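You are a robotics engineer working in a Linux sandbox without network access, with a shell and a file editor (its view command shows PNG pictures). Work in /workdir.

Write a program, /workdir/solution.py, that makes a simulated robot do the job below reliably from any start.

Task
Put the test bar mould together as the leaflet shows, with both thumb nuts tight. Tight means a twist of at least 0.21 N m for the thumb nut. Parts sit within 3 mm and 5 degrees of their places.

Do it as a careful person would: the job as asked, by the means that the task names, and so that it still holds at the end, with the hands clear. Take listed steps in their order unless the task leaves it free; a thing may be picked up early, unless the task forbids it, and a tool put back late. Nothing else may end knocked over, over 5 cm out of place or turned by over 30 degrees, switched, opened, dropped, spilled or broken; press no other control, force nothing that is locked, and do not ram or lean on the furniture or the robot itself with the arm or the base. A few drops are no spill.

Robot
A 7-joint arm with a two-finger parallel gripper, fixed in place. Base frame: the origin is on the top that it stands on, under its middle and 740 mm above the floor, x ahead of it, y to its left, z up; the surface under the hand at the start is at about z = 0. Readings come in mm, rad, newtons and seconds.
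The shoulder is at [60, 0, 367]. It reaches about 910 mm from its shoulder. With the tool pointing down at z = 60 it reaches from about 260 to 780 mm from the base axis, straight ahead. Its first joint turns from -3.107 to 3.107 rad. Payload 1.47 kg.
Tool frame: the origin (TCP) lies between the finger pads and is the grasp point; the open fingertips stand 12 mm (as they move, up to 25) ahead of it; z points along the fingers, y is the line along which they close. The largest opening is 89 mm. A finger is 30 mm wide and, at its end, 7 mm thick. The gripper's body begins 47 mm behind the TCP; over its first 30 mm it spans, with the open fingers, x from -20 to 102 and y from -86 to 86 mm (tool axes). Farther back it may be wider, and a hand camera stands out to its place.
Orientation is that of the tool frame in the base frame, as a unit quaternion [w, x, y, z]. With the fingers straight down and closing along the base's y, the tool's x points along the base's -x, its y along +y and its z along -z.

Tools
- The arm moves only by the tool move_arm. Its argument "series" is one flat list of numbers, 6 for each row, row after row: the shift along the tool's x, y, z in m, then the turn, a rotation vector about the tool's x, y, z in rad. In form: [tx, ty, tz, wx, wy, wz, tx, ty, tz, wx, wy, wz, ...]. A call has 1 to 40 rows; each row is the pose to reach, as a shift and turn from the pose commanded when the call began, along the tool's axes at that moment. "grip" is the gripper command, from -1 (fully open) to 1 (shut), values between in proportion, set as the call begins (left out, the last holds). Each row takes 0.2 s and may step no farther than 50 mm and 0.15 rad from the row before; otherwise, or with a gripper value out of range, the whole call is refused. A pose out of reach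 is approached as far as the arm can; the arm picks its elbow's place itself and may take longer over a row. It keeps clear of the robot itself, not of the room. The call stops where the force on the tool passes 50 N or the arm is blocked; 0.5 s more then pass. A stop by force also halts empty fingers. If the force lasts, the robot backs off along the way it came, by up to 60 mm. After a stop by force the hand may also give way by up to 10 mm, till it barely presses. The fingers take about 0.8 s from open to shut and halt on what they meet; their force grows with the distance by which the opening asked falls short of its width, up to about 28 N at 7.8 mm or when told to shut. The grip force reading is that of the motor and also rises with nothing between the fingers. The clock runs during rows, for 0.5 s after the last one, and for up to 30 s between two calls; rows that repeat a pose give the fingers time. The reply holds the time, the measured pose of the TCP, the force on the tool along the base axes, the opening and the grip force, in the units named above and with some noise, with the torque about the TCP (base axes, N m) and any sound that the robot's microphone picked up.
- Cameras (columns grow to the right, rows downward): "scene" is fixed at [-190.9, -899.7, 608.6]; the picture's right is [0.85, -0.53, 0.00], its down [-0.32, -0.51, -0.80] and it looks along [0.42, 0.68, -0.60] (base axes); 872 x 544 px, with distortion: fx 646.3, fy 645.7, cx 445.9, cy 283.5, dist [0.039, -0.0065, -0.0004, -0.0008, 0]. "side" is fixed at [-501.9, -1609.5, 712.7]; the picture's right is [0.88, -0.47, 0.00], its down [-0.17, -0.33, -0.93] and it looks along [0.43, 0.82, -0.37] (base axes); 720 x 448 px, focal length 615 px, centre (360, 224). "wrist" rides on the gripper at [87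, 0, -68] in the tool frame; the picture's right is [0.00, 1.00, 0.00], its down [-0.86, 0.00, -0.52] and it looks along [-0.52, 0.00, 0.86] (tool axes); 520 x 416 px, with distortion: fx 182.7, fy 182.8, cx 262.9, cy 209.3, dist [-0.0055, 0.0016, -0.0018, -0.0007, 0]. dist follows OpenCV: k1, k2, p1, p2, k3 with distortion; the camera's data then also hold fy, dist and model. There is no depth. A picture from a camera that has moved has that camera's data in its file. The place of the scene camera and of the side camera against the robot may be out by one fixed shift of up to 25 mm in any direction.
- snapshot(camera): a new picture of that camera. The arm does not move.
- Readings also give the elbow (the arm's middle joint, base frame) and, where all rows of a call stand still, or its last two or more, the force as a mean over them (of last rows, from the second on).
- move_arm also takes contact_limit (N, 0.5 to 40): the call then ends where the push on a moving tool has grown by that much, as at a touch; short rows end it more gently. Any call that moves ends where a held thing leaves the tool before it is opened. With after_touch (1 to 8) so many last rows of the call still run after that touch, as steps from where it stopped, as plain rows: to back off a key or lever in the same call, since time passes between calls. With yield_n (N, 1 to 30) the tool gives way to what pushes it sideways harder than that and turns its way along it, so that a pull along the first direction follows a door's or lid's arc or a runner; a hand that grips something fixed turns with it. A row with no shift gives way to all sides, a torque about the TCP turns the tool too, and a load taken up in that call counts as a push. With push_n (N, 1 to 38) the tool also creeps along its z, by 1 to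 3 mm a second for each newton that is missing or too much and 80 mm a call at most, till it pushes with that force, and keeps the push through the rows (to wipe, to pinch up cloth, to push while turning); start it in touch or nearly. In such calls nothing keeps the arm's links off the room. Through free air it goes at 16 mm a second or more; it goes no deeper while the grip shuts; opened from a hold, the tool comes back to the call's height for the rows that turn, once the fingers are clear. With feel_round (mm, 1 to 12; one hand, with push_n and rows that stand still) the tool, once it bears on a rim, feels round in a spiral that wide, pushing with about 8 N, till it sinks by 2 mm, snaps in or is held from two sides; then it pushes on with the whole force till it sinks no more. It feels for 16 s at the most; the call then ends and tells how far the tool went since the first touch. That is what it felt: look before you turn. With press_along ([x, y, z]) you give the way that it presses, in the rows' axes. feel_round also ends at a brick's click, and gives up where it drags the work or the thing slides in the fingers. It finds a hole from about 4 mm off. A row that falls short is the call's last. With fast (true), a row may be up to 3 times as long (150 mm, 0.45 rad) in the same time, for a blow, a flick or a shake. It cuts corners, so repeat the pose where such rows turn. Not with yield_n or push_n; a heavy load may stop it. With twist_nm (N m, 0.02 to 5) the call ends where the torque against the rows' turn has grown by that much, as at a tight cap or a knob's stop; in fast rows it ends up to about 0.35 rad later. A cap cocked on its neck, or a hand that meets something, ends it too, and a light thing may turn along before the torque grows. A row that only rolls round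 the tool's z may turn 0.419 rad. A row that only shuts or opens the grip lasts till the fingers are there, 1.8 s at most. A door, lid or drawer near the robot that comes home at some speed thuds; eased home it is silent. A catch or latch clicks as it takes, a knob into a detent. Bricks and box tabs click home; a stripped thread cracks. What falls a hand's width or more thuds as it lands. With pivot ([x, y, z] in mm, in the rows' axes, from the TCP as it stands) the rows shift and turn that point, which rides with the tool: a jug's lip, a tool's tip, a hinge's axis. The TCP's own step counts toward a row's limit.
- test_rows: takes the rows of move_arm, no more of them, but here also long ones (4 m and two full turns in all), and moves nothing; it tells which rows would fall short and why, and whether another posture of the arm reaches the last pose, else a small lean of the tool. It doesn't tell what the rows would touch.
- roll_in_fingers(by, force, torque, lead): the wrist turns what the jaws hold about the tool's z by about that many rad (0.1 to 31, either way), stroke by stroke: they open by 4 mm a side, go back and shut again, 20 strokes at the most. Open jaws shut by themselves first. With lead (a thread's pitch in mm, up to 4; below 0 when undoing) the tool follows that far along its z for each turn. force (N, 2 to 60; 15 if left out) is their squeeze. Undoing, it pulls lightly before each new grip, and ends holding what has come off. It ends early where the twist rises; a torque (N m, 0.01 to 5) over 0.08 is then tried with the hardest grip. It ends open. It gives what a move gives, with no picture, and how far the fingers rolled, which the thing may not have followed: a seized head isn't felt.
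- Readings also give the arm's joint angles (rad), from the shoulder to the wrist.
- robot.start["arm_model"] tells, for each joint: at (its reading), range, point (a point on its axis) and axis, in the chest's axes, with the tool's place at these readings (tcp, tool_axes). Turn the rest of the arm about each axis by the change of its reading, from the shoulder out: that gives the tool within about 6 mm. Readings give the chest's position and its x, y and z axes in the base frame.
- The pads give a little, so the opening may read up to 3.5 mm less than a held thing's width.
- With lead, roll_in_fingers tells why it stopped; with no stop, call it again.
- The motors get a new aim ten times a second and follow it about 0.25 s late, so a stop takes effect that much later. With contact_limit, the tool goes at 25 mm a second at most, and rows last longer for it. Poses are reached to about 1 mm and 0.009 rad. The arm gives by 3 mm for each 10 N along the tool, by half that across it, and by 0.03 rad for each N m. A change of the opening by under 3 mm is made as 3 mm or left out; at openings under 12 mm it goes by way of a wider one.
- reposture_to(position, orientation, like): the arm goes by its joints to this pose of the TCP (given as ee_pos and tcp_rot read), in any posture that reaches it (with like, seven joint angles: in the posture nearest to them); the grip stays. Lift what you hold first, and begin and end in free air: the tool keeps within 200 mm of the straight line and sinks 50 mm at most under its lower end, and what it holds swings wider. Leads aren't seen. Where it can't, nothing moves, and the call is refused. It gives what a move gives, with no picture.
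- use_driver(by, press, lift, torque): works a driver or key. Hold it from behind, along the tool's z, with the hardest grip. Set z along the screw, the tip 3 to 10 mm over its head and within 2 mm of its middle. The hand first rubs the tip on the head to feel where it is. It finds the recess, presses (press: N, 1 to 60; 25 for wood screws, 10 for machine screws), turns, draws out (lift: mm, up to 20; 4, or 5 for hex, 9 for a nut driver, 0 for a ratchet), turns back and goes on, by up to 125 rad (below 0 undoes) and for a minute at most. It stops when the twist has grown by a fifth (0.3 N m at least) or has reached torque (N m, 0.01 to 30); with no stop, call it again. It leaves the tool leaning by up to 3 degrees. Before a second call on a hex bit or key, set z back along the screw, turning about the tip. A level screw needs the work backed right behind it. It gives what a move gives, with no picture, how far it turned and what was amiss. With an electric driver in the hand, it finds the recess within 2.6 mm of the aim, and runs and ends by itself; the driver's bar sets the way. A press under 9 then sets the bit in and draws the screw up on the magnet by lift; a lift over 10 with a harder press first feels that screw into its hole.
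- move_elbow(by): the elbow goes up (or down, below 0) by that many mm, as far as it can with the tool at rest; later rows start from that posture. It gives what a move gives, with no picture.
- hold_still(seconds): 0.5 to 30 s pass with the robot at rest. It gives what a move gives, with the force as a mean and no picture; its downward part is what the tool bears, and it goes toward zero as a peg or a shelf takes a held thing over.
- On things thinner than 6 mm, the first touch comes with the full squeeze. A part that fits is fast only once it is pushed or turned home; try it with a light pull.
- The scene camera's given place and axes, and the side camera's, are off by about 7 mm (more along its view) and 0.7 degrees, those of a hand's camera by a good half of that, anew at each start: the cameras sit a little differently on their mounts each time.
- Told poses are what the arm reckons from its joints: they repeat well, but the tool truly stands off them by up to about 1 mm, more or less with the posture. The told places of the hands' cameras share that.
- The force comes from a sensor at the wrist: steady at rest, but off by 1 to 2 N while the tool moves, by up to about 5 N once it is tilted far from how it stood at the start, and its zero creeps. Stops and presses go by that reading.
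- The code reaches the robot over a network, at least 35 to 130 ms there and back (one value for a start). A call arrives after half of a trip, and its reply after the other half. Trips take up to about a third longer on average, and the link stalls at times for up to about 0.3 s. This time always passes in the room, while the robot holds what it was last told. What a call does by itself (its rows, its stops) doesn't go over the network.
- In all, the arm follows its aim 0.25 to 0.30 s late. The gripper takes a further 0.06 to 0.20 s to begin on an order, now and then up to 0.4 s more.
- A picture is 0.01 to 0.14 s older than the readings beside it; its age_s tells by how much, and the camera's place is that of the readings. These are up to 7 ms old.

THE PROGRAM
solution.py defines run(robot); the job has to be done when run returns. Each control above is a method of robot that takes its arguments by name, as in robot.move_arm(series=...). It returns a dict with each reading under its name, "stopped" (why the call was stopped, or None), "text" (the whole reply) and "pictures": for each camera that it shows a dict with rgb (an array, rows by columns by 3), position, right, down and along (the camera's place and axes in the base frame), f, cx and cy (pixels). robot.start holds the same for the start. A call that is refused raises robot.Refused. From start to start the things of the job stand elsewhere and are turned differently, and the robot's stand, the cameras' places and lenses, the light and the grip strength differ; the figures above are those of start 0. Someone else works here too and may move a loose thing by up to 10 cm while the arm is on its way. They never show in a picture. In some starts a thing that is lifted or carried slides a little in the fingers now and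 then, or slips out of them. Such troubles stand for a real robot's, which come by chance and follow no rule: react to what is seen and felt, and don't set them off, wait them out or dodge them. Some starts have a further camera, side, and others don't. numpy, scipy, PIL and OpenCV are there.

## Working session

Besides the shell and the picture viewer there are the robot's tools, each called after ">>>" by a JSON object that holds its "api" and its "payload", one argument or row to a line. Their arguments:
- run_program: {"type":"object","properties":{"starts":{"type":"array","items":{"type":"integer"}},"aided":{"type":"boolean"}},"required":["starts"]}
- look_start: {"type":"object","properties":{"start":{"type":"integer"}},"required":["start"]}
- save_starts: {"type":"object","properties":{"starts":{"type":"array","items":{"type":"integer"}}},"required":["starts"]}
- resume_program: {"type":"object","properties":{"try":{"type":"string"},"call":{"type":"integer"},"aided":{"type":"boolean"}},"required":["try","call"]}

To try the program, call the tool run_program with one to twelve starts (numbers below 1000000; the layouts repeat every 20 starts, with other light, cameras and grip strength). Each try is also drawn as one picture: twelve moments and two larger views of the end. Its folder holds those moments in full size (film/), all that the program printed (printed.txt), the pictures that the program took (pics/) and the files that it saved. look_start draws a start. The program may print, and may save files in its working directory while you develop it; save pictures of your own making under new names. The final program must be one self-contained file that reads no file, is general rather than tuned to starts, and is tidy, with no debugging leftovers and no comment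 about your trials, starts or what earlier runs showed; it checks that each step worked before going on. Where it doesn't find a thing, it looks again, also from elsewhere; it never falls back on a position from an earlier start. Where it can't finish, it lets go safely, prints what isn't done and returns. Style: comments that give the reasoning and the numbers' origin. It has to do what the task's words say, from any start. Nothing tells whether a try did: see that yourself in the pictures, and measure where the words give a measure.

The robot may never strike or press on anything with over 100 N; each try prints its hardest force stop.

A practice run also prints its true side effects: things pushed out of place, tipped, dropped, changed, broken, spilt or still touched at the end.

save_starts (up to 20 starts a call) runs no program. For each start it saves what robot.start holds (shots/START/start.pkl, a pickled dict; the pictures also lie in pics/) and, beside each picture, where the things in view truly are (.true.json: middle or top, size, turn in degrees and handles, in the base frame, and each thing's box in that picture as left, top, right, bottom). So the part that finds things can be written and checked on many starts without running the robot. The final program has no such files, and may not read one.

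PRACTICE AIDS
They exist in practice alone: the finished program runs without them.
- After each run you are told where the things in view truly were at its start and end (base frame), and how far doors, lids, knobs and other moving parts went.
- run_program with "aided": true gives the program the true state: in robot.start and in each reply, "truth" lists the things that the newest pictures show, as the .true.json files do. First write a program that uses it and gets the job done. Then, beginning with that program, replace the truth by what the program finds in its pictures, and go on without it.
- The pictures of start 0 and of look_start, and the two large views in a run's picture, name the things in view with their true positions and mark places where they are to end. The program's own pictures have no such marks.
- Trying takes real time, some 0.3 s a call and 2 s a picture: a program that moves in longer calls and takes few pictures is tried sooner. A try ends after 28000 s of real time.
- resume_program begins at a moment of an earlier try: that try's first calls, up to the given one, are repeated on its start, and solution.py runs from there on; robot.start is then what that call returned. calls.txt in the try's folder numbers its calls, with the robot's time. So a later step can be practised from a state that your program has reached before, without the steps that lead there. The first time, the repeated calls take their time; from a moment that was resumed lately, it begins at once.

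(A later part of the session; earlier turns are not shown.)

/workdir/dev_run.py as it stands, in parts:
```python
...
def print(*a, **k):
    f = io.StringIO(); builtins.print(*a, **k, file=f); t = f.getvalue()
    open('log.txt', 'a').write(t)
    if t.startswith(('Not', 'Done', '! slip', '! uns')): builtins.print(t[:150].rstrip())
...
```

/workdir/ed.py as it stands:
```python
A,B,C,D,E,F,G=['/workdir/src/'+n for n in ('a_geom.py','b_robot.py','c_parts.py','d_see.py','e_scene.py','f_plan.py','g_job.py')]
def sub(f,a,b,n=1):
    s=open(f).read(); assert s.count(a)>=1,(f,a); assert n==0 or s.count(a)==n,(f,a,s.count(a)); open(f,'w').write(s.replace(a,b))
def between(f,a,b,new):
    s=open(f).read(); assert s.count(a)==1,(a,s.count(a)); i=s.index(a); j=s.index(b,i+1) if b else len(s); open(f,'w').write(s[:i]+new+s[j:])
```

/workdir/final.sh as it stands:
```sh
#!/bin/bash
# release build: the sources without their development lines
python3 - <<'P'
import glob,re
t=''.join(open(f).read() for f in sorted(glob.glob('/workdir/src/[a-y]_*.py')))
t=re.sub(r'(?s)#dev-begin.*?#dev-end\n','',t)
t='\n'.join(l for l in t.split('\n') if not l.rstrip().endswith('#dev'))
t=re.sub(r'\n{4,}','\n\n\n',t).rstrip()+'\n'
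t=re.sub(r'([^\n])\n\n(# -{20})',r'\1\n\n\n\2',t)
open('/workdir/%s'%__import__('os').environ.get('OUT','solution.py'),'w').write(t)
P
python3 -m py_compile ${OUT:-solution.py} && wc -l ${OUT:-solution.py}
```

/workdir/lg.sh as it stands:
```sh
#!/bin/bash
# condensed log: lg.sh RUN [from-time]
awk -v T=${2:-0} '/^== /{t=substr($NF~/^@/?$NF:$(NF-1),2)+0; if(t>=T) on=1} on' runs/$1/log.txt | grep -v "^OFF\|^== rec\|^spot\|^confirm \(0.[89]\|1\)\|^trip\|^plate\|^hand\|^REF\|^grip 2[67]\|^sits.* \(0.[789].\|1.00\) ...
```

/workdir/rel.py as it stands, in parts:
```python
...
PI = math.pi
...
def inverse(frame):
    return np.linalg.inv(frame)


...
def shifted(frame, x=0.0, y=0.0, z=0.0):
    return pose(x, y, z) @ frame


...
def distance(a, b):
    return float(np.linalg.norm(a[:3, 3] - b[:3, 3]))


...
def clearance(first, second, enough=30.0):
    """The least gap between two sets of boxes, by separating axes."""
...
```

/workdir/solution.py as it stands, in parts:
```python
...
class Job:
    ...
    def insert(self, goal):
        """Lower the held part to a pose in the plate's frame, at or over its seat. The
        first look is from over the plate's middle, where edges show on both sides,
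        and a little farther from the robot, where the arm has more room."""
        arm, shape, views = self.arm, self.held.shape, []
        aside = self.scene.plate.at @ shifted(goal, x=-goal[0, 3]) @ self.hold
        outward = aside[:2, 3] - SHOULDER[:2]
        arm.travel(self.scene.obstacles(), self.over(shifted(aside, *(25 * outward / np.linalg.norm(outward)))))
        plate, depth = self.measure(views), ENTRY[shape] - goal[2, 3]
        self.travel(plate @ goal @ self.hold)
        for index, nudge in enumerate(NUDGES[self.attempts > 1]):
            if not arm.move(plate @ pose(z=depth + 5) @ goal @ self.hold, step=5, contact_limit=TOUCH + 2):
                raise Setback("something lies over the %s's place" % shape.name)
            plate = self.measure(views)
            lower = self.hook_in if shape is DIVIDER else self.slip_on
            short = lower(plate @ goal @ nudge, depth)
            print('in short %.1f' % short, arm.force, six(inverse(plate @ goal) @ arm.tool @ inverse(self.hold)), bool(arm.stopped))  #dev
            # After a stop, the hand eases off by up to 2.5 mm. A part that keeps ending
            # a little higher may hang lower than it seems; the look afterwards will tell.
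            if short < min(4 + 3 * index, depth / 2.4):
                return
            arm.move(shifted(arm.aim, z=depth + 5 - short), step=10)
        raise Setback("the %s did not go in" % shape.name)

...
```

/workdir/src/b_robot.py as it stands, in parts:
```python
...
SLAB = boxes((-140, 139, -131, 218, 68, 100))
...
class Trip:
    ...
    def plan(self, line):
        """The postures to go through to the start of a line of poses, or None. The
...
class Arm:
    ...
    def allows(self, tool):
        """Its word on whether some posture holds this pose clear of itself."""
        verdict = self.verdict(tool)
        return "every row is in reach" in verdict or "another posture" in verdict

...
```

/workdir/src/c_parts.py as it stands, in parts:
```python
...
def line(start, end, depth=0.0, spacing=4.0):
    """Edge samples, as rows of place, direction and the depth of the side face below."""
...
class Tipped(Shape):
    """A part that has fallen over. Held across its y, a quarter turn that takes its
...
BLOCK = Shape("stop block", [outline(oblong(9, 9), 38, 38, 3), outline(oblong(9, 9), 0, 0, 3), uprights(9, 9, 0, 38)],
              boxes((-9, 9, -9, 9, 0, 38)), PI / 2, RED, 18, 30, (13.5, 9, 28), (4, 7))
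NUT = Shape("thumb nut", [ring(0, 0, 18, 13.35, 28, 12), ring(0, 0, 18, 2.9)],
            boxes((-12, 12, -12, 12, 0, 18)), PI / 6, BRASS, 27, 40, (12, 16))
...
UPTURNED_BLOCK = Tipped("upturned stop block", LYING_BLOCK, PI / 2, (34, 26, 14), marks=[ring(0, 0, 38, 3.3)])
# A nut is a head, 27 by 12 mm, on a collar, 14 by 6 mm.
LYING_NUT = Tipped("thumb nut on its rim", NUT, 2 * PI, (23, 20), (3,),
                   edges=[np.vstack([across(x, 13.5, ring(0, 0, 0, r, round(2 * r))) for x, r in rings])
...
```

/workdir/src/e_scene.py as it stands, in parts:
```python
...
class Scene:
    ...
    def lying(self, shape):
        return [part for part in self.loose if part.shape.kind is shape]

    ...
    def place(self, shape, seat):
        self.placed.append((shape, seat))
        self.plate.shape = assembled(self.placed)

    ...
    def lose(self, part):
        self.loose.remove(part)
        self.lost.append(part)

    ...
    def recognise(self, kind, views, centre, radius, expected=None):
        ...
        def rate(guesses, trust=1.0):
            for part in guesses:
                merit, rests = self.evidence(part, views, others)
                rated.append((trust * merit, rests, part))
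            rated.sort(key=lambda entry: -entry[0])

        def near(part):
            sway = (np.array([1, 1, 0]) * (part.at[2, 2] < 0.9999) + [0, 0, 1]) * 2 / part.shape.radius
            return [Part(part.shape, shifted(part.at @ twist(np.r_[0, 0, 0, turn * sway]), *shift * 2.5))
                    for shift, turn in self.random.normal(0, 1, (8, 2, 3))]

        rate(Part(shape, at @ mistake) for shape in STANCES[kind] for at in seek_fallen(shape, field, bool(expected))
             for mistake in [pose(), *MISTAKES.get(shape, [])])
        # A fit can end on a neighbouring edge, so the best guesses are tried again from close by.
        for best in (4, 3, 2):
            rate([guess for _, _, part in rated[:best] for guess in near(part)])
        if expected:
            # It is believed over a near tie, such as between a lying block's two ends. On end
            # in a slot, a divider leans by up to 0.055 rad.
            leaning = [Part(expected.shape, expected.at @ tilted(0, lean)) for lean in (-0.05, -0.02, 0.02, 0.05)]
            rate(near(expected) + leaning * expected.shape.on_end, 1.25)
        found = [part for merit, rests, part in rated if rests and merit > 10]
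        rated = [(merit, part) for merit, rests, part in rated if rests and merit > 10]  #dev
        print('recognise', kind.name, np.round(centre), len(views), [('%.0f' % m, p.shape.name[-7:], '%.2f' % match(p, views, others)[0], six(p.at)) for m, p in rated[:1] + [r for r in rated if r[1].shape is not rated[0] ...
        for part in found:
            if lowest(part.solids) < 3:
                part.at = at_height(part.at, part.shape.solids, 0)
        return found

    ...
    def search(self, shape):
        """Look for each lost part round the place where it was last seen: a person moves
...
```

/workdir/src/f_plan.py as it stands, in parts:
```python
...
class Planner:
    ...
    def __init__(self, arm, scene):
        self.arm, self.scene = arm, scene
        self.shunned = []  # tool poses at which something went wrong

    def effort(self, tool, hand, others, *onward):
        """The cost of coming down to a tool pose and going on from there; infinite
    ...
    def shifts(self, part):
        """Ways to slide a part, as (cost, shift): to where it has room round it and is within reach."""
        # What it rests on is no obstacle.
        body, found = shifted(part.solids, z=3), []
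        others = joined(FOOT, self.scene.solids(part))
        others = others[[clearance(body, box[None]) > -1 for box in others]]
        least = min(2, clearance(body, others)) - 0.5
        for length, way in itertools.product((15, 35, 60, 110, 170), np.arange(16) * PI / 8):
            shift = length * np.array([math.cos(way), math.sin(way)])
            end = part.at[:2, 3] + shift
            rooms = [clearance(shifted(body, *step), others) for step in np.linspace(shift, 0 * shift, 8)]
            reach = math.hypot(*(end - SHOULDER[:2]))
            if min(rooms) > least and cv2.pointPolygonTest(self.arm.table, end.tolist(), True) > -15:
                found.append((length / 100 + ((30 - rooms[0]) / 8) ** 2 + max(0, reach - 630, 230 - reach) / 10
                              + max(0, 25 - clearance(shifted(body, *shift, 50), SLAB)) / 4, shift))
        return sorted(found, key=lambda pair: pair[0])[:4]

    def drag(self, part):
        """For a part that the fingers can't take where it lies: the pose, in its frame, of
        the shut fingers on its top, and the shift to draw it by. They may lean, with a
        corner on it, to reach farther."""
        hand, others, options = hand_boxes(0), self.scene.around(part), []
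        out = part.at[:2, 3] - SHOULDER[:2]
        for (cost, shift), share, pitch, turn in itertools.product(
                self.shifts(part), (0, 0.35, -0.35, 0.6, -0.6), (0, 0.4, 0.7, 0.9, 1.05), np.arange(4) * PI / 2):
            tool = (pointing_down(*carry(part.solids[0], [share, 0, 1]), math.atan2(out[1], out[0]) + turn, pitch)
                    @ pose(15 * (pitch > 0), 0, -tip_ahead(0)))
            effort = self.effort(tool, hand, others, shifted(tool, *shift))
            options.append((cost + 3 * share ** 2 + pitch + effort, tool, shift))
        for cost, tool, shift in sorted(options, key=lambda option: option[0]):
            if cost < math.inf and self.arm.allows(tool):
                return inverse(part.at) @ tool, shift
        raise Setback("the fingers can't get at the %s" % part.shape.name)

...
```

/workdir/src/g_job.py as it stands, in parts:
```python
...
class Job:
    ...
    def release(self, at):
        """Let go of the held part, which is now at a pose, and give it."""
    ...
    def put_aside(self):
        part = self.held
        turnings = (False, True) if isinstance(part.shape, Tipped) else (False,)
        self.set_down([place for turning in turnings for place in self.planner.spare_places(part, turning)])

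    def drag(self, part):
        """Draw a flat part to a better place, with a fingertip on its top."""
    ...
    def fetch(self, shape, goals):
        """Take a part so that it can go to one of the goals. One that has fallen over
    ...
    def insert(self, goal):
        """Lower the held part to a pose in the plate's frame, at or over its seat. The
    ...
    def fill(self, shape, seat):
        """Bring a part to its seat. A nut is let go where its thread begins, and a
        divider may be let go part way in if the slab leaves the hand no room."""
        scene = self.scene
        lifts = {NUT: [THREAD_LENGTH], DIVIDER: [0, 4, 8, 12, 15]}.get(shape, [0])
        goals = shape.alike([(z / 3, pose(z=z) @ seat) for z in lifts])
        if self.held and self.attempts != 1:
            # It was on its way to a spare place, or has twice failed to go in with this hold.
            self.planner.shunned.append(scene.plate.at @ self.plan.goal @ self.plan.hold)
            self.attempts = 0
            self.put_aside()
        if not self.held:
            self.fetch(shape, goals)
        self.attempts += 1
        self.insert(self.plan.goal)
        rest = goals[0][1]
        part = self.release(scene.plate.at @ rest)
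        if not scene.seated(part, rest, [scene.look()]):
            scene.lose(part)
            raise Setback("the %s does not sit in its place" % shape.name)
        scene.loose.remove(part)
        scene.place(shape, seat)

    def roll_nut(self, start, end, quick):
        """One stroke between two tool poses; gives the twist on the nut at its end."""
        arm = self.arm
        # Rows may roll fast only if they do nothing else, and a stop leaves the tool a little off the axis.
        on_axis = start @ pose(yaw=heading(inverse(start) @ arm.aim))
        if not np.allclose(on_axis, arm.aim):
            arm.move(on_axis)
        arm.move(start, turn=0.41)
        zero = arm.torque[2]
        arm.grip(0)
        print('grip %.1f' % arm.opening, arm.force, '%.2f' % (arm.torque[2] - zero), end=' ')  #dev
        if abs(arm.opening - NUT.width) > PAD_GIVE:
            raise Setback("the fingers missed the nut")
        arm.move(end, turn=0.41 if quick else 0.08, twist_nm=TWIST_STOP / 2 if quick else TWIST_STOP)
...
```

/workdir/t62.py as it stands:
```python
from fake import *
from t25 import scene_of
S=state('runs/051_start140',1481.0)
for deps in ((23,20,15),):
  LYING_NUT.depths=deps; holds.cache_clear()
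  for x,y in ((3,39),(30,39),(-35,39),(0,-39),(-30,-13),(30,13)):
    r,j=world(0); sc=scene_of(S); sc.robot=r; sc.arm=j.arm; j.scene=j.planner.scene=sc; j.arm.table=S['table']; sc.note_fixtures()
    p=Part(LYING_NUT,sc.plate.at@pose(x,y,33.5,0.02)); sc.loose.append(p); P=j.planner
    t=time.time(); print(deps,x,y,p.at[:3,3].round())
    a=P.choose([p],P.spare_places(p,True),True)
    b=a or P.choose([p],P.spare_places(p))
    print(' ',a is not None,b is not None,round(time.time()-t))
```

```bash
cd /workdir && mkdir -p bak/c11 && cp src/* bak/c11/ && python - <<'E'
from ed import *
sub(C,'''# A nut is a head, 27 by 12 mm, on a collar, 14 by 6 mm.
LYING_NUT = Tipped("thumb nut on its rim", NUT, 2 * PI, (23, 20), (3,),''','''# A nut is a head, 27 by 12 mm, on a collar, 14 by 6 mm. Its rim sinks 7 mm between two dividers.
LYING_NUT = Tipped("thumb nut on its rim", NUT, 2 * PI, (23, 20, 15), (3,),''')
sub(E,'''            # It is believed over a near tie, such as between a lying block's two ends. On end
            # in a slot, a divider leans by up to 0.055 rad.
''','''            # It is believed over a near tie, such as between a lying block's two ends; but only the
            # hole tells an upturned block. On end in a slot, a divider leans by up to 0.055 rad.
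''')
sub(E,'''            rate(near(expected) + leaning * expected.shape.on_end, 1.25)''','''            rate(near(expected) + leaning * expected.shape.on_end, 1.03 if expected.shape is BLOCK else 1.25)''')
sub(F,'''        self.shunned = []  # tool poses at which something went wrong
''','''        self.shunned = []  # tool poses at which something went wrong
        self.drawn = []  # the places from which parts were dragged, with the headings
''')
sub(F,'''            if min(rooms) > least and cv2.pointPolygonTest(self.arm.table, end.tolist(), True) > -15:
                found.append((length / 100 + ((30 - rooms[0]) / 8) ** 2 + max(0, reach - 630, 230 - reach) / 10
''','''            # If the part is still where it was dragged from, it is wedged along that line.
            in_vain = sum(distance(at, part.at) < 8 and abs(math.cos(way - tried)) > 0.8 for at, tried in self.drawn)
            if min(rooms) > least and cv2.pointPolygonTest(self.arm.table, end.tolist(), True) > -15:
                found.append((length / 100 + ((30 - rooms[0]) / 8) ** 2 + max(0, reach - 630, 230 - reach) / 10
''')
sub(F,'''                              + max(0, 25 - clearance(shifted(body, *shift, 50), SLAB)) / 4, shift))''','''                              + max(0, 25 - clearance(shifted(body, *shift, 50), SLAB)) / 4 + 10 * in_vain, shift))''')
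sub(F,'''            if cost < math.inf and self.arm.allows(tool):
                return inverse(part.at) @ tool, shift''','''            if cost < math.inf and self.arm.allows(tool):
                self.drawn.append((part.at, math.atan2(shift[1], shift[0])))
                return inverse(part.at) @ tool, shift''')
between(G,'''        if self.held and self.attempts != 1:''','''        part = self.release(scene.plate.at @ rest)''','''        rest = goals[0][1]
        if self.held and self.attempts != 1:
            # It was on its way to a spare place, or has twice failed to go in with this hold.
            part, refused = self.held, self.attempts
            self.planner.shunned.append(scene.plate.at @ self.plan.goal @ self.plan.hold)
            self.attempts = 0
            self.put_aside()
            if refused:
                # It may be the wrong way up or round, so it is looked at afresh.
                scene.lose(part)
        if not self.held:
            scene.search(shape)
            for part in scene.lying(shape):
                # A nut that has slipped onto its stud stays: lifting it would pull at the thread.
                if part.shape is NUT and distance(part.at, scene.plate.at @ rest) < 4:
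                    scene.loose.remove(part)
                    return scene.place(shape, seat)
            self.fetch(shape, goals)
        self.attempts += 1
        self.insert(self.plan.goal)
''')
E
sed -n '/def fill/,/def roll_nut/p' src/g_job.py; sed -i 's/for deps in .*/for deps in ((23,20,15),):/; s/for x,y in .*/for x,y in ((3,39),(30,13)):/' t62.py; cat >> t62.py <<'E'
    for _ in range(6): print((sc.plate.at[:2,:2].T@P.drag(p)[1]).round())
E
python t62.py
```

```text
    def fill(self, shape, seat):
        """Bring a part to its seat. A nut is let go where its thread begins, and a
        divider may be let go part way in if the slab leaves the hand no room."""
        scene = self.scene
        lifts = {NUT: [THREAD_LENGTH], DIVIDER: [0, 4, 8, 12, 15]}.get(shape, [0])
        goals = shape.alike([(z / 3, pose(z=z) @ seat) for z in lifts])
        rest = goals[0][1]
        if self.held and self.attempts != 1:
            # It was on its way to a spare place, or has twice failed to go in with this hold.
            part, refused = self.held, self.attempts
            self.planner.shunned.append(scene.plate.at @ self.plan.goal @ self.plan.hold)
            self.attempts = 0
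            self.put_aside()
            if refused:
                # It may be the wrong way up or round, so it is looked at afresh.
                scene.lose(part)
        if not self.held:
            scene.search(shape)
            for part in scene.lying(shape):
                # A nut that has slipped onto its stud stays: lifting it would pull at the thread.
                if part.shape is NUT and distance(part.at, scene.plate.at @ rest) < 4:
                    scene.loose.remove(part)
                    return scene.place(shape, seat)
            self.fetch(shape, goals)
        self.attempts += 1
        self.insert(self.plan.goal)
        part = self.release(scene.plate.at @ rest)
        if not scene.seated(part, rest, [scene.look()]):
            scene.lose(part)
            raise Setback("the %s does not sit in its place" % shape.name)
        scene.loose.remove(part)
        scene.place(shape, seat)

    def roll_nut(self, start, end, quick):
(23, 20, 15) 3 39 [ 279. -252.   33.]
  False False 1
[ 65. 157.]
[-65. 157.]
[ 32. -13.]
[ 65. 157.]
[-65. 157.]
[-14.  -6.]
(23, 20, 15) 30 13 [ 253. -279.   33.]
  False False 1
[ -0. 170.]
[ 11. -11.]
[ -0. 170.]
[-14.  -6.]
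[ 11. -11.]
[ -0. 170.]
```

```bash
cd /workdir && python - <<'E'
from ed import *
sub(G,'''                    return scene.place(shape, seat)
''','''                    scene.place(shape, seat)
                    return
''')
sub(F,'abs(math.cos(way - tried)) > 0.8','abs(math.cos(way - tried)) > 0.6')
sub(F,'/ 4 + 10 * in_vain','/ 4 + 15 * in_vain')
E
python t62.py | tail -14; grep -n -i "force" runs/051_start159/calls.txt | grep -i "stop" | head; W=190 ./lg.sh 051_start159 | sed 's/AIM[^|]*|//' | awk '/== thumb nut/{f=1} f' | head -50; head -c 600 runs/051_start159/calls.txt
```

```text
[ 65. 157.]
[ 32. -13.]
[ 65. 157.]
[ 32. -13.]
[ 65. 157.]
[ 32. -13.]
(23, 20, 15) 30 13 [ 253. -279.   33.]
  False False 1
[ -0. 170.]
[14. -6.]
[ -0. 170.]
[14. -6.]
[ -0. 170.]
[14. -6.]
== thumb nut @1329.6 
plan 2.2 thumb nut (291.5,175.7,-0.0|50.0) [1.84 0 -32.78|0 -0.150 0] (77.0,0.0,56.0|-150.0) 0
! slip? move_arm 1350.8 [293. 175.  32.] [292. 175.  93.] 0.0 []
TA: the part has left the fingers
== setback @1350.8 
! dropped thumb nut [291. 173.  60.]
recognise thumb nut [291. 173.] 3 [('36', 'umb nut', '0.95', '[293.19 174.61 0.41|0 0 -1.578]')]
  true [([294, 175, 9], 116, 0)] found [293. 175.   9.]
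plan 2.2 thumb nut (293.2,174.6,0.0|29.6) [1.84 0 -32.78|0 -0.150 0] (77.0,0.0,56.0|-150.0) 0
grip 28.0 [-0.5 -0.6 -0.6] [0.55 -0.40 0.37|-0.002 -0 0.001]
 hand [-0.05 -0.47 -0.08|0 -0.002 0] 0.96 32 plate [-0.62 0.22 0.24|-0 -0.004 -0.003] 0.86 191
 inject at entry thumb nut
down 3.8 in short 3.8 [-0.2 -0.5  0. ] [-1.02 0.35 3.76|-0.004 0.003 0.003] True
 ! slip? move_arm 1416.2 [ 449. -151.   95.] [ 449. -151.  110.] 0.0 []
TA: the part has left the fingers
== setback @1416.2 
! dropped thumb nut [ 447. -151.   69.]
recognise thumb nut [ 447. -151.] 3 [('33', 'umb nut', '0.93', '[446.63 -150.04 56.59|0 -0 0.260]')]
  true [([447, -151, 65], 55, 0)] found [ 447. -150.   66.]
plan 2.1 thumb nut (446.6,-150.0,56.6|44.9) [0 0 -30.82|0 0 0] (77.0,0.0,56.0|90.0) 0
TA: the hand is caught on something
== setback @1455.7 
! slip? move_arm 1456.9 [ 445. -151.   96.] [ 445. -151.  115.] 0.0 []
TA: the part has left the fingers
== setback @1456.9 
! dropped thumb nut [ 445. -151.   83.]
recognise thumb nut [ 445. -151.] 3 [('31', 'umb nut', '0.91', '[445.58 -149.76 56.67|0 -0 0.460]')]
  true [([446, -151, 65], 67, 0)] found [ 446. -150.   66.]
plan 2.1 thumb nut (445.6,-149.8,56.7|56.4) [0 0 -30.82|0 0 0] (77.0,0.0,56.0|90.0) 0
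 hand [0.86 -0.50 -0.92|0 0.004 0] 1.00 30 plate [0.88 0.61 0.88|0.001 -0 0.007] 0.94 260
 down 0.8 in short 0.8 [ 0.1  0.2 -0.1] [0.50 -0.56 0.76|0 -0.003 -0.001] True
== tighten @1510.6 
stroke -1.8 (446.8,-149.5,77.8|75.1) (446.8,-149.5,77.8|-85.3)
grip 25.9 [-1.2  1.  -0.2] 0.01 roll 8.4 (446.0,-150.2,76.7|-85.4) [-2.4  1.6 -0.4] 0.02 None 0.02
grip 25.9 [-1.2 -0.7  0.3] 0 roll 14.0 (446.0,-150.1,77.3|-85.6) [-1.4  1.   0.4] 0.03 None 0.03
== thumb nut @1625.2 
plan 2.3 thumb nut (226.9,164.5,-0.0|80.0) [1.84 0 -32.78|0 -0.150 0] (-77.0,0.0,56.0|-150.0) 0
 hand [0.02 -0.45 -0.04|0 0.001 0] 0.97 32 plate [0.82 1.01 0.30|0.001 -0.004 0.007] 0.88 288
 down 6.6 feel -1.7 : it sank and bears again, or is h in short -1.7 [-0.4  0.3  0.3] [-0.30 0.08 -1.69|-0.001 0.012 -0.078] True
== tighten @1667.4 
stroke -1.8 (555.9,-258.2,77.8|75.1) (555.9,-258.2,77.8|-85.3)
Done: the mould is together and both thumb nuts are tight.
1 0.8 s move_arm
2 0.9 s test_rows
3 1.7 s move_arm
4 1.8 s snapshot
5 4.9 s reposture_to
6 5.0 s snapshot
7 8.2 s reposture_to
8 8.2 s snapshot
9 12.5 s reposture_to
10 12.6 s snapshot
11 15.7 s reposture_to
12 17.6 s reposture_to
13 17.6 s snapshot
14 23.1 s reposture_to
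15 25.3 s reposture_to
16 25.4 s snapshot
17 27.3 s reposture_to
18 29.1 s reposture_to
19 30.8 s reposture_to
20 30.8 s snapshot
21 33.0 s reposture_to
22 34.8 s reposture_to
23 37.6 s reposture_to
24 37.6 s snapshot
25 42.5 s reposture_to
26 42.5 s snapshot
27 45.2 s reposture_to
28 46.9 s reposture_to
29 47.0 s snapshot
3
```

```bash
cd /workdir && python - <<'E'
from ed import *
sub(G,'''            # a little higher may hang lower than it seems; the look afterwards will tell.
            if short < min(4 + 3 * index, depth / 2.4):
''','''            # a little higher may hang lower than it seems; the look afterwards will tell.
            # A nut that is past the stud's tip is not lifted again: the thread may hold it.
            if short < (depth - 2.5 if shape is NUT else min(4 + 3 * index, depth / 2.4)):
''')
E
./final.sh && awk 'length>120' solution.py; wc -l solution.py; python -m pyflakes solution.py 2>&1 | head; python -c "import solution"; grep -n "#dev\|truth\|open(" solution.py; sed -n 1,40p solution.py
```

```text
2272 solution.py
2272 solution.py
python3.13: No module named pyflakes
"""Put the test bar mould together in the leaflet's order: end bars, dividers,
stop blocks, clamp straps, thumb nuts.

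Every part is found in the hand camera's pictures by fitting its known edges.
Before a part goes in, it and the mould are measured in one picture, so the
errors of arm and camera cancel; it is then lowered under a force limit.
Lengths are in mm, angles in rad, poses are 4 x 4 matrices in the base frame.
"""
import collections
import contextlib
import copy
import functools
import heapq
import itertools
import math

import cv2
import numpy as np
from scipy.sparse import csr_matrix
from scipy.sparse.csgraph import dijkstra
from scipy.spatial import cKDTree
from scipy.spatial.distance import cdist
from scipy.spatial.transform import Rotation

PI = math.pi


class Setback(Exception):
    """A step did not work; it can be tried again after a new look."""


# ------------------------------------------------------------------ geometry

def pose(x=0.0, y=0.0, z=0.0, yaw=0.0):
    c, s = math.cos(yaw), math.sin(yaw)
    return np.array([[c, -s, 0, x], [s, c, 0, y], [0, 0, 1, z], [0, 0, 0, 1.0]])


def twist(six):
    """The pose of a shift (first three) and a rotation vector (last three)."""
```

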